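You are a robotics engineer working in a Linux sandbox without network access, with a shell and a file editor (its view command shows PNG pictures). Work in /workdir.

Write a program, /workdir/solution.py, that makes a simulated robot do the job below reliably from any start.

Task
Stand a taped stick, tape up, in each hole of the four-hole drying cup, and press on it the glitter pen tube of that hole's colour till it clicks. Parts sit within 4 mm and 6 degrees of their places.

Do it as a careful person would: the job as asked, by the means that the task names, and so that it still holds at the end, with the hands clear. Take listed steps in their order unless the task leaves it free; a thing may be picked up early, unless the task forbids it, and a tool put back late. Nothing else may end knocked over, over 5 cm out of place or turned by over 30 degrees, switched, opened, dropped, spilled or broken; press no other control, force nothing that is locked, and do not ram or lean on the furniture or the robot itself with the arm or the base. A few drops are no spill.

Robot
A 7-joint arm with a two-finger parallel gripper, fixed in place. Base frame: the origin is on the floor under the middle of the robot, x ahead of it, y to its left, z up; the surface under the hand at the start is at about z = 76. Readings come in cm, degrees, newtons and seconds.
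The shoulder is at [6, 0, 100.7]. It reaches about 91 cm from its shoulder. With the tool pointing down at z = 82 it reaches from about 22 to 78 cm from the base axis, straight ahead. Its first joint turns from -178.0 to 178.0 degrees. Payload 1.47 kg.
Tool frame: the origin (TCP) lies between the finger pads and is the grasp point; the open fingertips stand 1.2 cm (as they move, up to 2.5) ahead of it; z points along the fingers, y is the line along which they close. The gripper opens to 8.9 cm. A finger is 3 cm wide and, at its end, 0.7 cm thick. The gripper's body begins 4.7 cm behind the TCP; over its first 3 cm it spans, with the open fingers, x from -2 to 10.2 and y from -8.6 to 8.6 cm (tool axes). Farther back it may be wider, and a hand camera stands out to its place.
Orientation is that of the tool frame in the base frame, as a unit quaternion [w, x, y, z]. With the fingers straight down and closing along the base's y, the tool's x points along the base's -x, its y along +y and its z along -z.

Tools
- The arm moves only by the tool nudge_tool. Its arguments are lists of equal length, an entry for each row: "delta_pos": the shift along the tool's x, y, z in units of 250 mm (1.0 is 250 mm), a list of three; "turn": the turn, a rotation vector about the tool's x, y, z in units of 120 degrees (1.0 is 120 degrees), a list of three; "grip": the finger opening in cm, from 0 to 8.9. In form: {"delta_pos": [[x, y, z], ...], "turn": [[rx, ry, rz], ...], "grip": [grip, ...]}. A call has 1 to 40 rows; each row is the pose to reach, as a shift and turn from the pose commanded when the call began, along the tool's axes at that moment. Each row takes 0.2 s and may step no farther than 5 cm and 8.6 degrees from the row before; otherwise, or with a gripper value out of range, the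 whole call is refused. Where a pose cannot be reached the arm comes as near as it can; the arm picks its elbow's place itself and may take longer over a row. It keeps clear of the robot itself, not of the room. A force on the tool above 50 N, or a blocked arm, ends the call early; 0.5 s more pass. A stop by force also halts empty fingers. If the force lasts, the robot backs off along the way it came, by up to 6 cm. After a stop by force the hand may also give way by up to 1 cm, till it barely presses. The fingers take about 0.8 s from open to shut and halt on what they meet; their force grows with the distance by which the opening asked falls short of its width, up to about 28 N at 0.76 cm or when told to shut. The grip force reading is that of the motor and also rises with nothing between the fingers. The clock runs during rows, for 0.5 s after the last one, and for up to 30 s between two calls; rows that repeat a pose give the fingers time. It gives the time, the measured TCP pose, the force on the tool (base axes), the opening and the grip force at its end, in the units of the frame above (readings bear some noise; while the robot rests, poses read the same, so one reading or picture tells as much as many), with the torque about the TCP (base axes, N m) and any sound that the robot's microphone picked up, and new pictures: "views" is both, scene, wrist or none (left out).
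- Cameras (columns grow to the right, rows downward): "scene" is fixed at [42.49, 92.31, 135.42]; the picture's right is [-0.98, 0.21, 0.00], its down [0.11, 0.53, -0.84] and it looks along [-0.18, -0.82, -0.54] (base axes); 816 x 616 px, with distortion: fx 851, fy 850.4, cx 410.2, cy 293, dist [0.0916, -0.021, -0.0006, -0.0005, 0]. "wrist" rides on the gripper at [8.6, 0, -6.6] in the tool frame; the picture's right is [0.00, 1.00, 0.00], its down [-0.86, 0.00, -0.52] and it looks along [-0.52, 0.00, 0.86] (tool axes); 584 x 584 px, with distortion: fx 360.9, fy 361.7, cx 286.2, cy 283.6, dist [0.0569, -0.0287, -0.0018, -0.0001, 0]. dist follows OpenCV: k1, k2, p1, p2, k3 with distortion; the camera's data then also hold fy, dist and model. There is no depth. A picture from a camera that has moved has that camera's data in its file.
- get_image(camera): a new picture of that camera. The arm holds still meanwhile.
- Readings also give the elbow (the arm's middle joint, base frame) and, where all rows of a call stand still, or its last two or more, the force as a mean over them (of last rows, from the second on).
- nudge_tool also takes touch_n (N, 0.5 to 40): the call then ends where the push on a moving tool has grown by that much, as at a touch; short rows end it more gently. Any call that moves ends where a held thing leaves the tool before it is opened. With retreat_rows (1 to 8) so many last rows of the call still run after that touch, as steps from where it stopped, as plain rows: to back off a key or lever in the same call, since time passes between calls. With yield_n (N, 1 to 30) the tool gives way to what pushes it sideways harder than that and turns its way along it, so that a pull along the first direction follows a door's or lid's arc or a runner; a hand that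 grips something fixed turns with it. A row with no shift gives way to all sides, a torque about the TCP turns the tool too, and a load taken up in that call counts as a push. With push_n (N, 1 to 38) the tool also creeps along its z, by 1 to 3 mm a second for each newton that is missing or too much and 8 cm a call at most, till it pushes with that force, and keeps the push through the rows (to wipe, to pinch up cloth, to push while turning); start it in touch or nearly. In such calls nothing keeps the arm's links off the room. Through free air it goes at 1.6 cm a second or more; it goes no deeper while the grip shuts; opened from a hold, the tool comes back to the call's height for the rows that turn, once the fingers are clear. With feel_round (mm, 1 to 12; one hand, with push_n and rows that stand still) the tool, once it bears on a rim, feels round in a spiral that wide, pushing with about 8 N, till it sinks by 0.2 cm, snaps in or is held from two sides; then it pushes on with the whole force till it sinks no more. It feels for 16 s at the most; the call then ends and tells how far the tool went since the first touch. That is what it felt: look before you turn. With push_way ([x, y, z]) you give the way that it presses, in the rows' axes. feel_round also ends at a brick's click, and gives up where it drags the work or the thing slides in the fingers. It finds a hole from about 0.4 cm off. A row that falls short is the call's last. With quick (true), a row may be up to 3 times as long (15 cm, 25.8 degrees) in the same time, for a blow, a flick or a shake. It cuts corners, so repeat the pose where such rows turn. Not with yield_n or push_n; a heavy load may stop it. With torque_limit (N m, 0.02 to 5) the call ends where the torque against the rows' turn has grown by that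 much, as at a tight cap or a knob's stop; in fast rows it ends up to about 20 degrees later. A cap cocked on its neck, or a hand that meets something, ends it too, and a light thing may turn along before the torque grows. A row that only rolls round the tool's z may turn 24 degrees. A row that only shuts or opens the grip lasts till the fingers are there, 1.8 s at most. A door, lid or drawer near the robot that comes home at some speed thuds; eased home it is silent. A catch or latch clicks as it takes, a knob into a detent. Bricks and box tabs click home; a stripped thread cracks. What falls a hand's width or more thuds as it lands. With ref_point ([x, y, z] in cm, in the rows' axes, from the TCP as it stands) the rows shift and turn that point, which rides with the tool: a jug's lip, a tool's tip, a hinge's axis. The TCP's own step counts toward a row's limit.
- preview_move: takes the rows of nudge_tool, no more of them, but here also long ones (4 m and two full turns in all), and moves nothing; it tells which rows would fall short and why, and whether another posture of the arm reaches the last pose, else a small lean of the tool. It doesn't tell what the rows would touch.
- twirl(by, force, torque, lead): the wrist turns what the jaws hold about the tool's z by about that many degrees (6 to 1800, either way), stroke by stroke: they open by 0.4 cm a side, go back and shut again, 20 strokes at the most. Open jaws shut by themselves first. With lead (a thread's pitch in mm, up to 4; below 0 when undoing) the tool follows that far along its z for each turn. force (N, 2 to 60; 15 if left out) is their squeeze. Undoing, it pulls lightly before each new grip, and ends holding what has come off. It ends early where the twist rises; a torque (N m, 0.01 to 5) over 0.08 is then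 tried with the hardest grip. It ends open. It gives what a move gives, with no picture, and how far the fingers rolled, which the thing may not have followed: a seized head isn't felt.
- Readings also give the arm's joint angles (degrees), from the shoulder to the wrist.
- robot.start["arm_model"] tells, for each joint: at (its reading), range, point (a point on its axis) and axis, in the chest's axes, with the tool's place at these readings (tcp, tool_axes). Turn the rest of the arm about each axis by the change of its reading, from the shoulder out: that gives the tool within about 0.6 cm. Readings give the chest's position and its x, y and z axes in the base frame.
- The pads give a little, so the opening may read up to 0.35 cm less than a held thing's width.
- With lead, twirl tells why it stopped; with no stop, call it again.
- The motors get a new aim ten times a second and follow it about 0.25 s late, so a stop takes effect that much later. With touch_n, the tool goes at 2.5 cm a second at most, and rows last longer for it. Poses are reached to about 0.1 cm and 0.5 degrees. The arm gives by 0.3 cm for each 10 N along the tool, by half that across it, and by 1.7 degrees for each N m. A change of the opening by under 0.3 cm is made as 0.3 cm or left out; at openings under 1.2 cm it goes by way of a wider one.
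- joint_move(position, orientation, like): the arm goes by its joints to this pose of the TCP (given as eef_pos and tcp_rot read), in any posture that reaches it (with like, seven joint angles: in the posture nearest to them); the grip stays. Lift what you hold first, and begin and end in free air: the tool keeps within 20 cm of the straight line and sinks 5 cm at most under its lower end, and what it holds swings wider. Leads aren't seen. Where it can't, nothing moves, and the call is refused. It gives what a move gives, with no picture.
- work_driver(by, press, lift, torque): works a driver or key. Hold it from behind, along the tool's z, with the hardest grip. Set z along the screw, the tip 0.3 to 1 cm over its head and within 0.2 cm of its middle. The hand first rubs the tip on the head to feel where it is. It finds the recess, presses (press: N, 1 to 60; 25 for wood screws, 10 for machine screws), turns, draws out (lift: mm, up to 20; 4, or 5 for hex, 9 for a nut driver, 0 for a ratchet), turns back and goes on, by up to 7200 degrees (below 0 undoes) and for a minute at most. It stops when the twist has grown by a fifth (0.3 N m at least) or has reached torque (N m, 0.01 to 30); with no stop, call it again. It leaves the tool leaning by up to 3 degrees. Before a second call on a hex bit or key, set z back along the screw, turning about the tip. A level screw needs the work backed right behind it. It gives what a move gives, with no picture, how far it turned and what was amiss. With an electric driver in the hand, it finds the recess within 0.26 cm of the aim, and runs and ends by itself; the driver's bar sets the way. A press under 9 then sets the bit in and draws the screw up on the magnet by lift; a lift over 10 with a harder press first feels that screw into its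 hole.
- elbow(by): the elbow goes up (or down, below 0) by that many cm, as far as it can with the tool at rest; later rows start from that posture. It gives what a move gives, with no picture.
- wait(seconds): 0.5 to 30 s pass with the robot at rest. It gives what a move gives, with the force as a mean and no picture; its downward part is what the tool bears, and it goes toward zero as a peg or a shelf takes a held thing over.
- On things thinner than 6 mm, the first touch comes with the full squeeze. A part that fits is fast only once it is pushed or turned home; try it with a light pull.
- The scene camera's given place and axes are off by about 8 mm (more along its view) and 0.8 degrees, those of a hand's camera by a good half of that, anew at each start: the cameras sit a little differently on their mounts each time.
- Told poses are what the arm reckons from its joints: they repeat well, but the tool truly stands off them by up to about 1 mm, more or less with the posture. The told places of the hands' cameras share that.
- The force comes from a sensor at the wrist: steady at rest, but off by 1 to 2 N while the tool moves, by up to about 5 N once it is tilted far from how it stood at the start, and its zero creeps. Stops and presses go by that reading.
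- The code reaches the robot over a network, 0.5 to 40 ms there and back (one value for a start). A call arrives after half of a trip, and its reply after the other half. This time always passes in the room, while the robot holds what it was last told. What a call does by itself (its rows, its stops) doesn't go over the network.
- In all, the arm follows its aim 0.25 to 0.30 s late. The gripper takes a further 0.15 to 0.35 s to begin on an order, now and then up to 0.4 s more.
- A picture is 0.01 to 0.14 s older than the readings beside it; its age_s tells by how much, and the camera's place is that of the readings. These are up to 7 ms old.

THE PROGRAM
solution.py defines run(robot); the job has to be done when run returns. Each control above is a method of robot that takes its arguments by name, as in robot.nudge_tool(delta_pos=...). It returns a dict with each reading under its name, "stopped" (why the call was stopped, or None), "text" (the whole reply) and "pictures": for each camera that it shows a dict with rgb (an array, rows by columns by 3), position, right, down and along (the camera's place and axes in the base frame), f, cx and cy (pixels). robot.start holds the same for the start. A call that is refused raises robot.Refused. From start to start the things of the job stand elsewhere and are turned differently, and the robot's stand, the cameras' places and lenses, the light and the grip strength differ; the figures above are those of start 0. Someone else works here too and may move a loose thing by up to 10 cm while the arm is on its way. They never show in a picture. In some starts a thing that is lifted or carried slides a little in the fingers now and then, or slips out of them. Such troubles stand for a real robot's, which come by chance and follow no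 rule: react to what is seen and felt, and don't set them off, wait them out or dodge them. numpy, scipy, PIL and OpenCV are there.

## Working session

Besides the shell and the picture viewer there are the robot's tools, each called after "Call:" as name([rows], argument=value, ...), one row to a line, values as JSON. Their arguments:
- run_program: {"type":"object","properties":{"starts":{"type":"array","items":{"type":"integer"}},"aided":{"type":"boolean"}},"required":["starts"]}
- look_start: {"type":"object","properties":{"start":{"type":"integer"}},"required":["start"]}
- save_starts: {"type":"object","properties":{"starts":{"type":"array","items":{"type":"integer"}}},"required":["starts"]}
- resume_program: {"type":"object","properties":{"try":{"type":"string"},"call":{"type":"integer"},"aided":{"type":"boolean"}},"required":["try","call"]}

Start 0 reads:
clock: 0.0
eef_pos: [33.61, 22.01, 111.31]
tcp_rot: [-0.001, 0.001, 1.0, 0.002]
contact_force: [0.0, 0.0, 0.0]
wrist_torque: [0.0, 0.0, 0.0]
width: 8.87
grasp_force: 0.0
joint angles: [48.9, -23.7, -8.0, 115.8, -2.9, 87.7, -138.2]
elbow: [1.9, -5.81, 129.61]
chest position: [-0.02, 0.01, 100.7]
chest axes: [[1.0, 0.0004, 0.0], [-0.0004, 1.0, 0.0], [0.0, 0.0, 1.0]]
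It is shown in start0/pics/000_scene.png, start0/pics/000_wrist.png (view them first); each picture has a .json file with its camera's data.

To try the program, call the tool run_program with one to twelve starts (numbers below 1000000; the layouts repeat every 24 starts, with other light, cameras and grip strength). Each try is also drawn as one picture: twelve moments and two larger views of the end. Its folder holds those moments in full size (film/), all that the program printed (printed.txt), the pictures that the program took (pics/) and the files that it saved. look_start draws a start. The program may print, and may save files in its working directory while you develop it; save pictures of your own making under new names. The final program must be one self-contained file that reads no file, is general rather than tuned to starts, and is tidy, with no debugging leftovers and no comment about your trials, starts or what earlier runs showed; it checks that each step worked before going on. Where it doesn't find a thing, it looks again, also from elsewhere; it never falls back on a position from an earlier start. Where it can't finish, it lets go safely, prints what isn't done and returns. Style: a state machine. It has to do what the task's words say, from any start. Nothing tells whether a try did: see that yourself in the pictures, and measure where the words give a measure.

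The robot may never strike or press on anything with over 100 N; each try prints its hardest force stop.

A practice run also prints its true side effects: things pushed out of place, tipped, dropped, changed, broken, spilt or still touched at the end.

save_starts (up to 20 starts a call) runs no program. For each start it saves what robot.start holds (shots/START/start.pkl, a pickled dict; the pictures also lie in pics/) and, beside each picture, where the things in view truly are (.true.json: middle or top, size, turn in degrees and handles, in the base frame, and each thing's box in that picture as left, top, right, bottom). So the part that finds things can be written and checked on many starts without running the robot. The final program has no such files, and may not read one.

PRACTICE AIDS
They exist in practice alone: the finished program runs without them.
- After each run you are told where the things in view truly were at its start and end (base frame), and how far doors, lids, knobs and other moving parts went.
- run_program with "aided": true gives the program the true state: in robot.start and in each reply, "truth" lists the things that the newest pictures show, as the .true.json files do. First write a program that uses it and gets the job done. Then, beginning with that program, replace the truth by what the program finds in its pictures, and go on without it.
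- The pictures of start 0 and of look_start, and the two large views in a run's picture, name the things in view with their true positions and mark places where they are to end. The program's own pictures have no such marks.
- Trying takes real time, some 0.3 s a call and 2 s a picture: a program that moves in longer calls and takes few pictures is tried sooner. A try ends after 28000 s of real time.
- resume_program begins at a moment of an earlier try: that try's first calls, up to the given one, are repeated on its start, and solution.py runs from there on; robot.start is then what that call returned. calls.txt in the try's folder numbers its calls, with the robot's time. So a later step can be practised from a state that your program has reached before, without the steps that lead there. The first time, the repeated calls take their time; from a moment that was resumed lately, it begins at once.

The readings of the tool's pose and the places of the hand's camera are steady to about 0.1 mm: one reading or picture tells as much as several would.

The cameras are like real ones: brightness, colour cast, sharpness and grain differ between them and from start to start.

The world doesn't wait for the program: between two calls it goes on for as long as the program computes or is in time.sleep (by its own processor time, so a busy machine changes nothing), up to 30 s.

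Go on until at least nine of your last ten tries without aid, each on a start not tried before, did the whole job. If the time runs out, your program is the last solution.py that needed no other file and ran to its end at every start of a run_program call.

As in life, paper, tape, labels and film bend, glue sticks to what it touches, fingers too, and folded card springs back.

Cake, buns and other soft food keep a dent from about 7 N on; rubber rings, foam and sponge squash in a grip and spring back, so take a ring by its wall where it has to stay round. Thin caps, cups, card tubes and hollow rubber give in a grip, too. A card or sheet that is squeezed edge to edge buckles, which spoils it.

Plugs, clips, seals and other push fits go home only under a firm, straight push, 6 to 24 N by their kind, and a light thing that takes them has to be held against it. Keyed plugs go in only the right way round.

```bash
cd /workdir; ls -laR . | head -50; cat start0/pics/*.json; nproc; free -g
```

```text
.:
total 16
drwxr-xr-x  4 agent agent 4096 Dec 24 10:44 .
drwxr-xr-x 22 root  root  4096 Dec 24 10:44 ..
drwxr-xr-x  2 agent agent 4096 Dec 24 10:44 pics
drwxr-xr-x  3 agent agent 4096 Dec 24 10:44 start0

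./pics:
total 8
drwxr-xr-x 2 agent agent 4096 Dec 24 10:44 .
drwxr-xr-x 4 agent agent 4096 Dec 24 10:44 ..

./start0:
total 12
drwxr-xr-x 3 agent agent 4096 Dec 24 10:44 .
drwxr-xr-x 4 agent agent 4096 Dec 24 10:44 ..
drwxr-xr-x 2 agent agent 4096 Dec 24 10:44 pics

./start0/pics:
total 1212
drwxr-xr-x 2 agent agent   4096 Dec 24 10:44 .
drwxr-xr-x 3 agent agent   4096 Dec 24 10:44 ..
-rw-r--r-- 1 agent agent    274 Jan  1  1970 000_scene.json
-rw-r--r-- 1 agent agent 730898 Jan  1  1970 000_scene.png
-rw-r--r-- 1 agent agent    272 Jan  1  1970 000_wrist.json
-rw-r--r-- 1 agent agent 488614 Jan  1  1970 000_wrist.png
{"position": [42.49, 92.31, 135.42], "right": [-0.9771, 0.213, 0.0], "down": [0.1146, 0.5255, -0.8431], "along": [-0.1796, -0.8237, -0.5378], "f": 851.0, "cx": 410.2, "cy": 293.0, "fy": 850.4, "dist": [0.0916, -0.021, -0.0006, -0.0005, 0], "model": "radial", "age_s": 0.062}{"position": [24.96, 22.02, 118.0], "right": [0.0004, 1.0, 0.0055], "down": [0.8566, -0.0032, 0.5159], "along": [0.5159, 0.0045, -0.8566], "f": 360.9, "cx": 286.2, "cy": 283.6, "fy": 361.7, "dist": [0.0569, -0.0287, -0.0018, -0.0001, 0], "model": "radial", "age_s": 0.044}2
               total        used        free      shared  buff/cache   available
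Mem:               3           0           3           0           0           3
Swap:              0           0           0
```

View /workdir/start0/pics/000_scene.png

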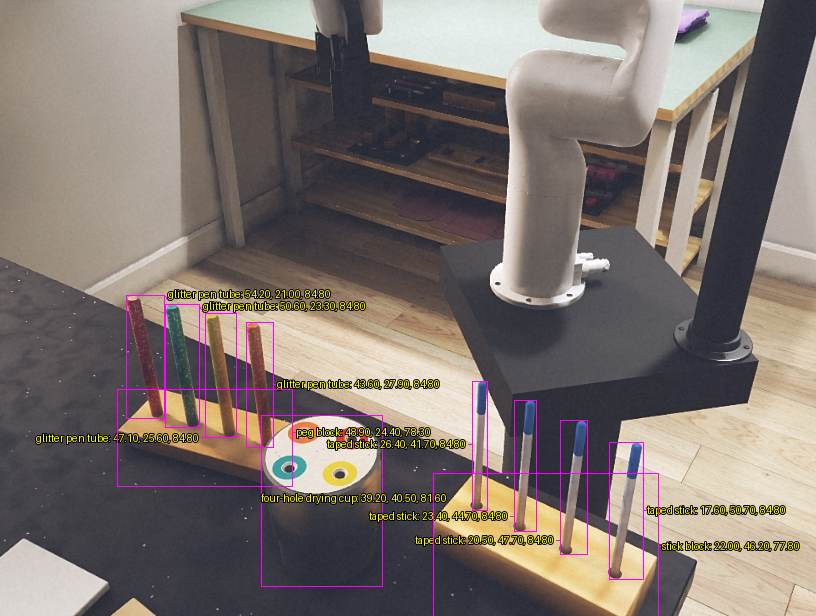

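View /workdir/start0/pics/000_wrist.png

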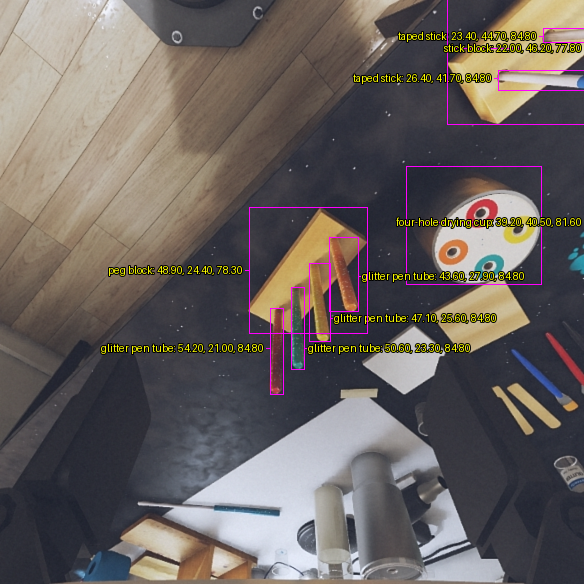

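Call:
save_starts(starts=[0,1,2,3,4,5,6,7,8,9,10,11])

```text
shots/0: start.pkl, pics/000_scene.true.json, pics/000_wrist.true.json
shots/1: start.pkl, pics/000_scene.true.json, pics/000_wrist.true.json
shots/2: start.pkl, pics/000_scene.true.json, pics/000_wrist.true.json
shots/3: start.pkl, pics/000_scene.true.json, pics/000_wrist.true.json
shots/4: start.pkl, pics/000_scene.true.json, pics/000_wrist.true.json
shots/5: start.pkl, pics/000_scene.true.json, pics/000_wrist.true.json
shots/6: start.pkl, pics/000_scene.true.json, pics/000_wrist.true.json
shots/7: start.pkl, pics/000_scene.true.json, pics/000_wrist.true.json
shots/8: start.pkl, pics/000_scene.true.json, pics/000_wrist.true.json
shots/9: start.pkl, pics/000_scene.true.json, pics/000_wrist.true.json
shots/10: start.pkl, pics/000_scene.true.json, pics/000_wrist.true.json
shots/11: start.pkl, pics/000_scene.true.json, pics/000_wrist.true.json
```

```bash
cd /workdir; ls -R shots | head -40; cat shots/0/pics/*.true.json; python3 -c "
import pickle
d=pickle.load(open('shots/0/start.pkl','rb'))
for k,v in d.items():
    if k!='pictures': print(k,v)
for k,v in d['pictures'].items():
    print(k,{a:b for a,b in v.items() if a!='rgb'})
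"; python3 -V; python3 -c "import cv2,scipy,numpy;print(cv2.__version__,scipy.__version__,numpy.__version__)"; pip list 2>/dev/null
```

```text
shots:
0
1
10
11
2
3
4
5
6
7
8
9

shots/0:
pics
start.pkl

shots/0/pics:
000_scene.json
000_scene.png
000_scene.true.json
000_wrist.json
000_wrist.png
000_wrist.true.json

shots/1:
pics
start.pkl

shots/1/pics:
000_scene.json
000_scene.png
000_scene.true.json
000_wrist.json
000_wrist.png
000_wrist.true.json

shots/10:
pics
{"time_s": 0.0, "things": [{"name": "four-hole drying cup", "centre": [39.2, 40.5, 81.6], "size": [9.5, 9.3, 11.2], "yaw": -112.0, "tilt": 0, "foot_top_z": [76.0, 87.2], "box": [261, 415, 382, 586]}, {"name": "taped stick", "centre": [17.6, 50.7, 84.8], "size": [0.7, 0.7, 16.5], "yaw": -46.0, "tilt": 0, "foot_top_z": [76.6, 93.1], "box": [609, 442, 643, 579]}, {"name": "taped stick", "centre": [20.5, 47.7, 84.8], "size": [0.7, 0.7, 16.5], "yaw": -46.0, "tilt": 0, "foot_top_z": [76.6, 93.1], "box": [560, 420, 587, 554]}, {"name": "taped stick", "centre": [23.4, 44.7, 84.8], "size": [0.7, 0.7, 16.5], "yaw": -46.0, "tilt": 0, "foot_top_z": [76.6, 93.1], "box": [514, 400, 536, 531]}, {"name": "taped stick", "centre": [26.4, 41.7, 84.8], "size": [0.7, 0.7, 16.5], "yaw": -46.0, "tilt": 0, "foot_top_z": [76.6, 93.1], "box": [472, 381, 487, 510]}, {"name": "glitter pen tube", "centre": [50.6, 23.3, 84.8], "size": [1.2, 1.2, 14.0], "yaw": -33.0, "tilt": 0, "foot_top_z": [77.8, 91.8], "box": [165, 304, 199, 427]}, {"name": "glitter pen tube", "centre": [43.6, 27.9, 84.8], "size": [1.2, 1.2, 14.0], "yaw": -33.0, "tilt": 0, "foot_top_z": [77.8, 91.8], "box": [246, 322, 273, 447]}, {"name": "glitter pen tube", "centre": [54.2, 21.0, 84.8], "size": [1.2, 1.2, 14.0], "yaw": -33.0, "tilt": 0, "foot_top_z": [77.8, 91.8], "box":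 [126, 295, 164, 418]}, {"name": "glitter pen tube", "centre": [47.1, 25.6, 84.8], "size": [1.2, 1.2, 14.0], "yaw": -33.0, "tilt": 0, "foot_top_z": [77.8, 91.8], "box": [205, 313, 236, 437]}, {"name": "peg block", "centre": [48.9, 24.4, 78.3], "size": [17.0, 7.0, 4.6], "yaw": -33.0, "tilt": 0, "foot_top_z": [76.0, 80.6], "box": [117, 389, 292, 486]}, {"name": "stick block", "centre": [22.0, 46.2, 77.8], "size": [17.0, 7.0, 3.6], "yaw": -46.0, "tilt": 0, "foot_top_z": [76.0, 79.6], "box": [433, 473, 658, 621]}]}{"time_s": 0.0, "things": [{"name": "four-hole drying cup", "centre": [39.2, 40.5, 81.6], "size": [9.5, 9.3, 11.2], "yaw": -112.0, "tilt": 0, "foot_top_z": [76.0, 87.2], "box": [406, 166, 541, 284]}, {"name": "taped stick", "centre": [17.6, 50.7, 84.8], "size": [0.7, 0.7, 16.5], "yaw": -46.0, "tilt": 0, "foot_top_z": [76.6, 93.1]}, {"name": "taped stick", "centre": [20.5, 47.7, 84.8], "size": [0.7, 0.7, 16.5], "yaw": -46.0, "tilt": 0, "foot_top_z": [76.6, 93.1]}, {"name": "taped stick", "centre": [23.4, 44.7, 84.8], "size": [0.7, 0.7, 16.5], "yaw": -46.0, "tilt": 0, "foot_top_z": [76.6, 93.1], "box": [543, 28, 590, 42]}, {"name": "taped stick", "centre": [26.4, 41.7, 84.8], "size": [0.7, 0.7, 16.5], "yaw": -46.0, "tilt": 0, "foot_top_z": [76.6, 93.1], "box": [498, 70, 590, 90]}, {"name": "glitter pen tube", "centre": [50.6, 23.3, 84.8], "size": [1.2, 1.2, 14.0], "yaw": -33.0, "tilt": 0, "foot_top_z": [77.8, 91.8], "box": [291, 287, 304, 369]}, {"name": "glitter pen tube", "centre": [43.6, 27.9, 84.8], "size": [1.2, 1.2, 14.0], "yaw": -33.0, "tilt": 0, "foot_top_z": [77.8, 91.8], "box": [329, 237, 358, 311]}, {"name": "glitter pen tube", "centre": [54.2, 21.0, 84.8], "size": [1.2, 1.2, 14.0], "yaw": -33.0, "tilt": 0, "foot_top_z": [77.8, 91.8], "box": [270, 308, 283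, 394]}, {"name": "glitter pen tube", "centre": [47.1, 25.6, 84.8], "size": [1.2, 1.2, 14.0], "yaw": -33.0, "tilt": 0, "foot_top_z": [77.8, 91.8], "box": [309, 263, 330, 341]}, {"name": "peg block", "centre": [48.9, 24.4, 78.3], "size": [17.0, 7.0, 4.6], "yaw": -33.0, "tilt": 0, "foot_top_z": [76.0, 80.6], "box": [249, 207, 367, 333]}, {"name": "stick block", "centre": [22.0, 46.2, 77.8], "size": [17.0, 7.0, 3.6], "yaw": -46.0, "tilt": 0, "foot_top_z": [76.0, 79.6], "box": [447, -22, 590, 124]}]}stopped None
text clock: 0.0
eef_pos: [33.61, 22.01, 111.31]
tcp_rot: [-0.001, 0.001, 1.0, 0.002]
contact_force: [0.0, 0.0, 0.0]
wrist_torque: [0.0, 0.0, 0.0]
width: 8.87
grasp_force: 0.0
joint angles: [48.9, -23.7, -8.0, 115.8, -2.9, 87.7, -138.2]
elbow: [1.9, -5.81, 129.61]
chest position: [-0.02, 0.01, 100.7]
chest axes: [[1.0, 0.0004, 0.0], [-0.0004, 1.0, 0.0], [0.0, 0.0, 1.0]]
clock 0.0
eef_pos [33.61, 22.01, 111.31]
tcp_rot [-0.001, 0.001, 1.0, 0.002]
contact_force [0.0, 0.0, 0.0]
wrist_torque [0.0, 0.0, 0.0]
width 8.87
grasp_force 0.0
joint angles [48.9, -23.7, -8.0, 115.8, -2.9, 87.7, -138.2]
elbow [1.9, -5.81, 129.61]
chest position [-0.02, 0.01, 100.7]
chest axes [[1.0, 0.0004, 0.0], [-0.0004, 1.0, 0.0], [0.0, 0.0, 1.0]]
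arm_model {'at': [48.89, -23.71, -8.01, 115.79, -2.94, 87.67, -138.24], 'range': [[-175.0, 175.0], [-116.0, 118.0], [-175.0, 175.0], [-3.0, 181.0], [-175.0, 175.0], [-95.0, 178.0], [-175.0, 175.0]], 'point': [[6.0, 0.0, 0.0], [6.0, 0.0, 0.0], [-1.75, -8.88, 26.83], [1.93, -5.77, 28.92], [28.01, 16.86, 35.28], [28.01, 16.86, 35.28], [33.67, 21.96, 25.59]], 'axis': [[0.0, 0.0, 1.0], [-0.7534, 0.6575, 0.0], [-0.2644, -0.303, 0.9156], [-0.6622, 0.7472, 0.056], [0.7463, 0.6644, -0.0398], [-0.6648, 0.747, 0.0047], [-0.0025, 0.004, -1.0]], 'slides': [False, False, False, False, False, False, False], 'tcp': [33.63, 22.02, 10.61], 'tool_axes': [[-1.0, 0.0017, 0.0026], [0.0017, 1.0, 0.004], [-0.0025, 0.004, -1.0]]}
scene {'position': array([ 42.49,  92.31, 135.42]), 'right': array([-0.9771,  0.213 ,  0.    ]), 'down': array([ 0.1146,  0.5255, -0.8431]), 'along': array([-0.1796, -0.8237, -0.5378]), 'f': 851.0, 'cx': 410.2, 'cy': 293.0, 'fy': 850.4, 'dist': array([ 0.0916, -0.021 , -0.0006, -0.0005,  0.    ]), 'model': 'radial', 'age_s': 0.062}
wrist {'position': array([ 24.96,  22.02, 118.  ]), 'right': array([4.0e-04, 1.0e+00, 5.5e-03]), 'down': array([ 0.8566, -0.0032,  0.5159]), 'along': array([ 0.5159,  0.0045, -0.8566]), 'f': 360.9, 'cx': 286.2, 'cy': 283.6, 'fy': 361.7, 'dist': array([ 0.0569, -0.0287, -0.0018, -0.0001,  0.    ]), 'model': 'radial', 'age_s': 0.044}
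Python 3.13.15
4.12.0 1.16.1 2.3.5
```

Call:
save_starts(starts=[12,13,14,15,16,17,18,19,20,21,22,23])

```text
shots/12: start.pkl, pics/000_scene.true.json, pics/000_wrist.true.json
shots/13: start.pkl, pics/000_scene.true.json, pics/000_wrist.true.json
shots/14: start.pkl, pics/000_scene.true.json, pics/000_wrist.true.json
shots/15: start.pkl, pics/000_scene.true.json, pics/000_wrist.true.json
shots/16: start.pkl, pics/000_scene.true.json, pics/000_wrist.true.json
shots/17: start.pkl, pics/000_scene.true.json, pics/000_wrist.true.json
shots/18: start.pkl, pics/000_scene.true.json, pics/000_wrist.true.json
shots/19: start.pkl, pics/000_scene.true.json, pics/000_wrist.true.json
shots/20: start.pkl, pics/000_scene.true.json, pics/000_wrist.true.json
shots/21: start.pkl, pics/000_scene.true.json, pics/000_wrist.true.json
shots/22: start.pkl, pics/000_scene.true.json, pics/000_wrist.true.json
shots/23: start.pkl, pics/000_scene.true.json, pics/000_wrist.true.json
```

```bash
cd /workdir; mkdir -p dev tmp; cat > dev/summ.py <<'E'
import json,pickle,numpy as np
for s in range(24):
    d=pickle.load(open(f'shots/{s}/start.pkl','rb'))
    th={}
    for c in ('scene','wrist'):
        t=json.load(open(f'shots/{s}/pics/000_{c}.true.json'))
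        for x in t['things']:
            th[(x['name'],tuple(x['centre']))]=x
    print('---',s,d['eef_pos'],d['tcp_rot'],d['joint angles'],d['chest position'],d['arm_model']['point'][0],d['pictures']['scene']['position'],d['pictures']['scene']['rgb'].shape,d['pictures']['wrist']['rgb'].shape,d['pictures']['wrist']['f'])
    seen=set()
    for (n,c),x in th.items():
        if n in seen: continue
        seen.add(n)
        print('  ',n,sum(1 for k in th if k[0]==n),c,x['size'],x['yaw'],x['foot_top_z'], 'r=%.0f az=%.0f'%(np.hypot(c[0]-6,c[1]),np.degrees(np.arctan2(c[1],c[0]-6))))
E
python3 dev/summ.py
python3 - <<'E'
from PIL import Image
for k in range(2):
    W=Image.new('RGB',(4*490,3*370))
    for i in range(12):
        W.paste(Image.open(f'/workdir/shots/{k*12+i}/pics/000_scene.png').resize((490,370)),((i%4)*490,(i//4)*370))
    W.save(f'/workdir/tmp/sc{k}.png')
    W=Image.new('RGB',(4*450,3*450))
    for i in range(12):
        W.paste(Image.open(f'/workdir/shots/{k*12+i}/pics/000_wrist.png').resize((450,450)),((i%4)*450,(i//4)*450))
    W.save(f'/workdir/tmp/wr{k}.png')
E
```

```text
--- 0 [33.61, 22.01, 111.31] [-0.001, 0.001, 1.0, 0.002] [48.9, -23.7, -8.0, 115.8, -2.9, 87.7, -138.2] [-0.02, 0.01, 100.7] [6.0, 0.0, 0.0] [ 42.49  92.31 135.42] (616, 816, 3) (584, 584, 3) 360.9
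   four-hole drying cup 1 (39.2, 40.5, 81.6) [9.5, 9.3, 11.2] -112.0 [76.0, 87.2] r=52 az=51
   taped stick 4 (17.6, 50.7, 84.8) [0.7, 0.7, 16.5] -46.0 [76.6, 93.1] r=52 az=77
   glitter pen tube 4 (50.6, 23.3, 84.8) [1.2, 1.2, 14.0] -33.0 [77.8, 91.8] r=50 az=28
   peg block 1 (48.9, 24.4, 78.3) [17.0, 7.0, 4.6] -33.0 [76.0, 80.6] r=49 az=30
   stick block 1 (22.0, 46.2, 77.8) [17.0, 7.0, 3.6] -46.0 [76.0, 79.6] r=49 az=71
--- 1 [36.72, 2.89, 109.26] [-0.001, 0.0, 1.0, 0.0] [79.3, -55.0, -41.6, 122.9, -33.6, 101.7, -135.4] [-0.02, 0.01, 100.69] [6.0, 0.0, 0.0] [121.87 -12.65 166.41] (616, 816, 3) (584, 584, 3) 360.9
   four-hole drying cup 1 (45.3, 29.7, 81.6) [9.5, 9.3, 11.2] -100.0 [76.0, 87.2] r=49 az=37
   taped stick 4 (28.4, 46.9, 84.8) [0.7, 0.7, 16.5] -56.0 [76.6, 93.1] r=52 az=64
   glitter pen tube 4 (64.4, 14.2, 84.8) [1.2, 1.2, 14.0] -21.0 [77.8, 91.8] r=60 az=14
   peg block 1 (62.4, 15.0, 78.3) [17.0, 7.0, 4.6] -21.0 [76.0, 80.6] r=58 az=15
--- 2 [21.29, 41.76, 105.58] [0.0, -0.001, 1.0, 0.001] [68.9, -6.8, 0.9, 109.8, 0.1, 76.9, -110.3] [-0.0, 0.01, 100.7] [6.0, 0.0, 0.0] [103.92  46.85 138.45] (616, 816, 3) (584, 584, 3) 360.9
   four-hole drying cup 1 (49.1, 33.6, 81.6) [9.5, 9.3, 11.2] 13.0 [76.0, 87.2] r=55 az=38
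   taped stick 4 (36.2, 53.9, 84.8) [0.7, 0.7, 16.5] -71.0 [76.6, 93.1] r=62 az=61
   glitter pen tube 4 (65.5, 19.2, 84.8) [1.2, 1.2, 14.0] -68.0 [77.8, 91.8] r=63 az=18
   stick block 1 (38.3, 47.9, 77.8) [17.0, 7.0, 3.6] -71.0 [76.0, 79.6] r=58 az=56
--- 3 [45.98, -5.63, 115.91] [0.0, 0.0, 1.0, 0.0] [95.6, -51.6, -54.4, 93.6, -44.5, 114.7, -147.5] [-0.0, 0.0, 100.7] [6.0, 0.0, 0.0] [-11.07  49.27 159.17] (616, 816, 3) (584, 584, 3) 360.9
   four-hole drying cup 1 (54.8, 45.6, 81.6) [9.5, 9.3, 11.2] 167.0 [76.0, 87.2] r=67 az=43
   taped stick 4 (34.8, 57.9, 84.8) [0.7, 0.7, 16.5] -47.0 [76.6, 93.1] r=65 az=64
   glitter pen tube 4 (70.1, 26.1, 84.8) [1.2, 1.2, 14.0] -32.0 [77.8, 91.8] r=69 az=22
--- 4 [36.68, 38.36, 111.6] [0.0, 0.0, 1.0, 0.0] [49.1, 3.5, 2.3, 88.3, -0.1, 88.2, -128.5] [-0.02, -0.01, 100.72] [6.0, 0.0, 0.0] [ 94.72   8.52 155.17] (616, 816, 3) (584, 584, 3) 360.9
   four-hole drying cup 1 (58.0, 39.8, 81.6) [9.5, 9.3, 11.2] 106.0 [76.0, 87.2] r=65 az=37
   taped stick 4 (36.5, 51.2, 84.8) [0.7, 0.7, 16.5] -24.0 [76.6, 93.1] r=60 az=59
   glitter pen tube 4 (64.9, 17.4, 84.8) [1.2, 1.2, 14.0] -65.0 [77.8, 91.8] r=61 az=16
   stick block 1 (42.3, 48.7, 77.8) [17.0, 7.0, 3.6] -24.0 [76.0, 79.6] r=61 az=53
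--- 5 [36.56, 28.34, 109.93] [0.0, -0.001, 1.0, 0.0] [40.9, -11.6, 1.7, 107.6, 0.3, 84.1, -137.5] [0.02, -0.01, 100.69] [6.0, 0.0, 0.0] [ 70.49 -25.85 134.92] (616, 816, 3) (584, 584, 3) 360.9
   four-hole drying cup 1 (40.1, 36.5, 81.6) [9.5, 9.3, 11.2] -131.0 [76.0, 87.2] r=50 az=47
   taped stick 4 (23.0, 54.1, 84.8) [0.7, 0.7, 16.5] -23.0 [76.6, 93.1] r=57 az=73
   glitter pen tube 4 (59.4, 25.5, 84.8) [1.2, 1.2, 14.0] -55.0 [77.8, 91.8] r=59 az=26
   peg block 1 (58.2, 27.2, 78.3) [17.0, 7.0, 4.6] -55.0 [76.0, 80.6] r=59 az=28
   stick block 1 (28.8, 51.6, 77.8) [17.0, 7.0, 3.6] -23.0 [76.0, 79.6] r=56 az=66
--- 6 [11.78, 33.89, 108.92] [0.001, 0.0, 1.0, 0.0] [80.3, -25.9, 0.1, 121.7, 0.0, 84.2, -99.7] [-0.0, 0.0, 100.72] [6.0, 0.0, 0.0] [ 68.26 -23.03 155.09] (616, 816, 3) (584, 584, 3) 360.9
   four-hole drying cup 1 (53.1, 35.7, 81.6) [9.5, 9.3, 11.2] 161.0 [76.0, 87.2] r=59 az=37
   taped stick 4 (38.9, 55.9, 84.8) [0.7, 0.7, 16.5] -63.0 [76.6, 93.1] r=65 az=60
   glitter pen tube 4 (74.2, 25.2, 84.8) [1.2, 1.2, 14.0] -32.0 [77.8, 91.8] r=73 az=20
--- 7 [37.36, 20.72, 111.23] [0.0, -0.001, 1.0, 0.0] [56.8, -20.4, -18.5, 112.3, -6.4, 87.2, -140.3] [0.0, 0.0, 100.69] [6.0, 0.0, 0.0] [ 58.85  87.75 140.07] (616, 816, 3) (584, 584, 3) 360.9
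   four-hole drying cup 1 (45.7, 35.5, 81.6) [9.5, 9.3, 11.2] 71.0 [76.0, 87.2] r=53 az=42
   taped stick 4 (30.6, 52.6, 84.8) [0.7, 0.7, 16.5] -46.0 [76.6, 93.1] r=58 az=65
   glitter pen tube 4 (64.5, 17.7, 84.8) [1.2, 1.2, 14.0] -32.0 [77.8, 91.8] r=61 az=17
   peg block 1 (62.8, 18.8, 78.3) [17.0, 7.0, 4.6] -32.0 [76.0, 80.6] r=60 az=18
   stick block 1 (35.0, 48.1, 77.8) [17.0, 7.0, 3.6] -46.0 [76.0, 79.6] r=56 az=59
--- 8 [1.64, 39.38, 112.87] [0.0, -0.001, 1.0, -0.001] [95.7, -14.7, 0.5, 105.6, 0.1, 89.1, -83.9] [0.02, 0.02, 100.7] [6.0, 0.0, 0.0] [ 40.71 106.55 140.01] (616, 816, 3) (584, 584, 3) 360.9
   four-hole drying cup 1 (46.7, 46.6, 81.6) [9.5, 9.3, 11.2] 169.0 [76.0, 87.2] r=62 az=49
   taped stick 4 (27.0, 60.5, 84.8) [0.7, 0.7, 16.5] -40.0 [76.6, 93.1] r=64 az=71
   glitter pen tube 4 (65.0, 36.1, 84.8) [1.2, 1.2, 14.0] -23.0 [77.8, 91.8] r=69 az=31
--- 9 [17.19, 35.62, 115.55] [0.0, 0.0, 1.0, -0.001] [72.3, -17.7, 0.2, 103.8, 0.1, 93.9, -107.5] [0.01, 0.01, 100.7] [6.0, 0.0, 0.0] [ 77.91 -14.83 146.42] (616, 816, 3) (584, 584, 3) 360.9
   four-hole drying cup 1 (50.5, 49.4, 81.6) [9.5, 9.3, 11.2] -157.0 [76.0, 87.2] r=66 az=48
   taped stick 4 (27.5, 54.4, 84.8) [0.7, 0.7, 16.5] -46.0 [76.6, 93.1] r=58 az=68
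   glitter pen tube 4 (67.7, 29.9, 84.8) [1.2, 1.2, 14.0] -24.0 [77.8, 91.8] r=69 az=26
   stick block 1 (31.9, 49.8, 77.8) [17.0, 7.0, 3.6] -46.0 [76.0, 79.6] r=56 az=63
--- 10 [36.68, 24.32, 110.45] [0.0, 0.0, 1.0, 0.0] [44.7, -16.5, -5.3, 111.2, -1.5, 85.2, -140.2] [0.0, -0.02, 100.72] [6.0, 0.0, 0.0] [ 74.5  -13.51 148.99] (616, 816, 3) (584, 584, 3) 360.9
   four-hole drying cup 1 (37.6, 37.8, 81.6) [9.5, 9.3, 11.2] -81.0 [76.0, 87.2] r=49 az=50
   taped stick 4 (35.6, 57.7, 84.8) [0.7, 0.7, 16.5] -48.0 [76.6, 93.1] r=65 az=63
   glitter pen tube 4 (56.3, 24.2, 84.8) [1.2, 1.2, 14.0] -62.0 [77.8, 91.8] r=56 az=26
   peg block 1 (55.3, 26.1, 78.3) [17.0, 7.0, 4.6] -62.0 [76.0, 80.6] r=56 az=28
   stick block 1 (39.8, 53.1, 77.8) [17.0, 7.0, 3.6] -48.0 [76.0, 79.6] r=63 az=58
--- 11 [39.69, 23.8, 109.62] [0.0, 0.001, 1.0, 0.0] [46.3, -12.8, -9.6, 109.0, -2.1, 83.6, -142.8] [0.0, -0.0, 100.7] [6.0, 0.0, 0.0] [-15.6   38.86 143.46] (616, 816, 3) (584, 584, 3) 360.9
   four-hole drying cup 1 (46.2, 39.6, 81.6) [9.5, 9.3, 11.2] 124.0 [76.0, 87.2] r=56 az=45
   taped stick 4 (30.3, 53.7, 84.8) [0.7, 0.7, 16.5] -11.0 [76.6, 93.1] r=59 az=66
   glitter pen tube 4 (59.9, 25.7, 84.8) [1.2, 1.2, 14.0] -55.0 [77.8, 91.8] r=60 az=25
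   peg block 1 (58.7, 27.4, 78.3) [17.0, 7.0, 4.6] -55.0 [76.0, 80.6] r=59 az=27
   stick block 1 (36.5, 52.5, 77.8) [17.0, 7.0, 3.6] -11.0 [76.0, 79.6] r=61 az=60
--- 12 [-0.43, 47.08, 112.23] [0.0, 0.0, 1.0, 0.0] [97.3, 0.5, 0.4, 90.8, 0.0, 88.7, -82.2] [-0.01, 0.02, 100.7] [6.0, 0.0, 0.0] [ 60.46  -4.79 152.77] (616, 816, 3) (584, 584, 3) 360.9
   four-hole drying cup 1 (44.2, 45.5, 81.6) [9.5, 9.3, 11.2] 144.0 [76.0, 87.2] r=59 az=50
   taped stick 4 (19.7, 59.5, 84.8) [0.7, 0.7, 16.5] -33.0 [76.6, 93.1] r=61 az=77
   glitter pen tube 4 (45.9, 27.1, 84.8) [1.2, 1.2, 14.0] -41.0 [77.8, 91.8] r=48 az=34
   stick block 1 (25.0, 56.1, 77.8) [17.0, 7.0, 3.6] -33.0 [76.0, 79.6] r=59 az=71
--- 13 [6.07, 35.45, 111.53] [0.0, 0.0, 1.0, 0.0] [88.8, -23.1, 0.8, 115.2, 0.3, 87.9, -90.5] [0.0, 0.01, 100.71] [6.0, 0.0, 0.0] [ 66.26 -14.6  165.74] (616, 816, 3) (584, 584, 3) 360.9
   four-hole drying cup 1 (54.5, 40.3, 81.6) [9.5, 9.3, 11.2] -113.0 [76.0, 87.2] r=63 az=40
   taped stick 4 (42.3, 60.4, 84.8) [0.7, 0.7, 16.5] -58.0 [76.6, 93.1] r=70 az=59
   glitter pen tube 4 (66.9, 17.2, 84.8) [1.2, 1.2, 14.0] -78.0 [77.8, 91.8] r=63 az=16
--- 14 [15.49, 40.13, 106.89] [0.0, 0.0, 1.0, 0.0] [76.4, -13.0, 0.2, 113.9, 0.0, 79.1, -103.4] [-0.01, -0.0, 100.7] [6.0, 0.0, 0.0] [ 94.07 -34.39 183.17] (616, 816, 3) (584, 584, 3) 360.9
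   four-hole drying cup 1 (55.9, 31.5, 81.6) [9.5, 9.3, 11.2] 50.0 [76.0, 87.2] r=59 az=32
   taped stick 4 (36.1, 45.8, 84.8) [0.7, 0.7, 16.5] -33.0 [76.6, 93.1] r=55 az=57
   glitter pen tube 4 (73.8, 15.2, 84.8) [1.2, 1.2, 14.0] -70.0 [77.8, 91.8] r=69 az=13
   stick block 1 (41.3, 42.3, 77.8) [17.0, 7.0, 3.6] -33.0 [76.0, 79.6] r=55 az=50
--- 15 [11.89, 39.9, 108.77] [0.0, 0.0, 1.0, 0.0] [81.2, -14.5, 0.4, 112.3, 0.1, 82.2, -98.5] [-0.0, 0.01, 100.72] [6.0, 0.0, 0.0] [ 34.19 -27.94 149.34] (616, 816, 3) (584, 584, 3) 360.9
   four-hole drying cup 1 (52.5, 34.7, 81.6) [9.5, 9.3, 11.2] 55.0 [76.0, 87.2] r=58 az=37
   taped stick 4 (33.2, 52.8, 84.8) [0.7, 0.7, 16.5] -46.0 [76.6, 93.1] r=59 az=63
   glitter pen tube 4 (64.7, 21.2, 84.8) [1.2, 1.2, 14.0] -14.0 [77.8, 91.8] r=62 az=20
   stick block 1 (37.6, 48.3, 77.8) [17.0, 7.0, 3.6] -46.0 [76.0, 79.6] r=58 az=57
--- 16 [38.93, -4.37, 107.92] [0.0, 0.0, 1.0, -0.001] [66.4, -51.3, -45.4, 122.5, -34.3, 97.3, -150.9] [-0.02, -0.01, 100.69] [6.0, 0.0, 0.0] [-18.95  40.5  144.23] (616, 816, 3) (584, 584, 3) 360.9
   four-hole drying cup 1 (55.9, 39.7, 81.6) [9.5, 9.3, 11.2] -7.0 [76.0, 87.2] r=64 az=39
   taped stick 4 (32.7, 50.9, 84.8) [0.7, 0.7, 16.5] -40.0 [76.6, 93.1] r=57 az=62
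   glitter pen tube 4 (72.3, 24.3, 84.8) [1.2, 1.2, 14.0] -26.0 [77.8, 91.8] r=71 az=20
--- 17 [46.24, -1.86, 113.75] [-0.002, 0.0, 1.0, 0.0] [100.8, -55.3, -54.1, 98.0, -46.5, 113.7, -140.1] [-0.0, -0.0, 100.69] [6.0, 0.0, 0.0] [ 21.11  68.82 159.7 ] (616, 816, 3) (584, 584, 3) 360.9
   four-hole drying cup 1 (51.3, 35.1, 81.6) [9.5, 9.3, 11.2] 94.0 [76.0, 87.2] r=57 az=38
   taped stick 4 (30.0, 46.6, 84.8) [0.7, 0.7, 16.5] -40.0 [76.6, 93.1] r=52 az=63
   glitter pen tube 4 (69.7, 16.3, 84.8) [1.2, 1.2, 14.0] -51.0 [77.8, 91.8] r=66 az=14
--- 18 [38.05, 13.4, 108.41] [0.0, -0.001, 1.0, 0.0] [73.0, -33.9, -36.4, 121.2, -19.3, 87.3, -137.6] [0.0, -0.01, 100.69] [6.0, 0.0, 0.0] [ 87.87  76.55 143.29] (616, 816, 3) (584, 584, 3) 360.9
   four-hole drying cup 1 (48.2, 47.8, 81.6) [9.5, 9.3, 11.2] -84.0 [76.0, 87.2] r=64 az=49
   taped stick 4 (25.6, 58.0, 84.8) [0.7, 0.7, 16.5] -42.0 [76.6, 93.1] r=61 az=71
   glitter pen tube 4 (64.5, 27.8, 84.8) [1.2, 1.2, 14.0] -36.0 [77.8, 91.8] r=65 az=25
   peg block 1 (62.8, 29.0, 78.3) [17.0, 7.0, 4.6] -36.0 [76.0, 80.6] r=64 az=27
--- 19 [35.88, 19.43, 113.02] [0.0, 0.0, 1.0, 0.0] [56.6, -23.5, -17.6, 111.8, -7.0, 90.8, -139.8] [0.01, 0.01, 100.71] [6.0, 0.0, 0.0] [100.92  25.84 144.17] (616, 816, 3) (584, 584, 3) 360.9
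   four-hole drying cup 1 (44.8, 43.3, 81.6) [9.5, 9.3, 11.2] 166.0 [76.0, 87.2] r=58 az=48
   taped stick 4 (32.1, 64.5, 84.8) [0.7, 0.7, 16.5] -60.0 [76.6, 93.1] r=70 az=68
   glitter pen tube 4 (61.2, 27.1, 84.8) [1.2, 1.2, 14.0] -37.0 [77.8, 91.8] r=61 az=26
   peg block 1 (59.5, 28.4, 78.3) [17.0, 7.0, 4.6] -37.0 [76.0, 80.6] r=61 az=28
--- 20 [19.74, 41.05, 114.21] [0.0, 0.0, 1.0, 0.0] [70.7, -7.1, 0.7, 95.9, 0.1, 91.2, -108.5] [0.0, -0.01, 100.7] [6.0, 0.0, 0.0] [101.17  36.14 140.11] (616, 816, 3) (584, 584, 3) 360.9
   four-hole drying cup 1 (47.1, 50.1, 81.6) [9.5, 9.3, 11.2] -78.0 [76.0, 87.2] r=65 az=51
   taped stick 4 (30.4, 68.6, 84.8) [0.7, 0.7, 16.5] -71.0 [76.6, 93.1] r=73 az=70
   glitter pen tube 4 (57.9, 32.6, 84.8) [1.2, 1.2, 14.0] -38.0 [77.8, 91.8] r=61 az=32
   stick block 1 (32.5, 62.7, 77.8) [17.0, 7.0, 3.6] -71.0 [76.0, 79.6] r=68 az=67
--- 21 [37.41, 27.13, 112.59] [0.001, 0.0, 1.0, -0.003] [43.4, -11.2, -2.1, 102.7, -0.7, 88.5, -138.7] [-0.01, -0.01, 100.7] [6.0, 0.0, 0.0] [ 28.03  89.97 155.3 ] (616, 816, 3) (584, 584, 3) 360.9
   four-hole drying cup 1 (45.3, 48.9, 81.6) [9.5, 9.3, 11.2] 113.0 [76.0, 87.2] r=63 az=51
   taped stick 4 (32.1, 68.0, 84.8) [0.7, 0.7, 16.5] -69.0 [76.6, 93.1] r=73 az=69
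   glitter pen tube 4 (55.3, 30.6, 84.8) [1.2, 1.2, 14.0] -34.0 [77.8, 91.8] r=58 az=32
   peg block 1 (53.5, 31.8, 78.3) [17.0, 7.0, 4.6] -34.0 [76.0, 80.6] r=57 az=34
--- 22 [47.23, 24.91, 110.12] [0.001, 0.0, 1.0, 0.0] [26.4, 1.0, 4.8, 93.7, -0.1, 85.2, -148.8] [0.01, 0.01, 100.7] [6.0, 0.0, 0.0] [ 42.49  80.06 153.79] (616, 816, 3) (584, 584, 3) 360.9
   four-hole drying cup 1 (60.4, 40.5, 81.6) [9.5, 9.3, 11.2] -116.0 [76.0, 87.2] r=68 az=37
   taped stick 4 (43.9, 56.1, 84.8) [0.7, 0.7, 16.5] -27.0 [76.6, 93.1] r=68 az=56
   glitter pen tube 4 (70.4, 20.8, 84.8) [1.2, 1.2, 14.0] -21.0 [77.8, 91.8] r=68 az=18
   peg block 1 (68.4, 21.6, 78.3) [17.0, 7.0, 4.6] -21.0 [76.0, 80.6] r=66 az=19
   stick block 1 (49.5, 53.3, 77.8) [17.0, 7.0, 3.6] -27.0 [76.0, 79.6] r=69 az=51
--- 23 [21.09, 44.7, 105.78] [0.0, -0.001, 1.0, -0.001] [70.1, -1.5, 1.3, 103.6, 0.0, 77.9, -108.7] [-0.02, -0.01, 100.71] [6.0, 0.0, 0.0] [ 45.95 -10.44 155.98] (616, 816, 3) (584, 584, 3) 360.9
   four-hole drying cup 1 (50.8, 43.8, 81.6) [9.5, 9.3, 11.2] -24.0 [76.0, 87.2] r=63 az=44
   taped stick 4 (35.5, 61.4, 84.8) [0.7, 0.7, 16.5] -16.0 [76.6, 93.1] r=68 az=64
   glitter pen tube 4 (63.0, 29.3, 84.8) [1.2, 1.2, 14.0] -27.0 [77.8, 91.8] r=64 az=27
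   stick block 1 (41.5, 59.7, 77.8) [17.0, 7.0, 3.6] -16.0 [76.0, 79.6] r=69 az=59
```

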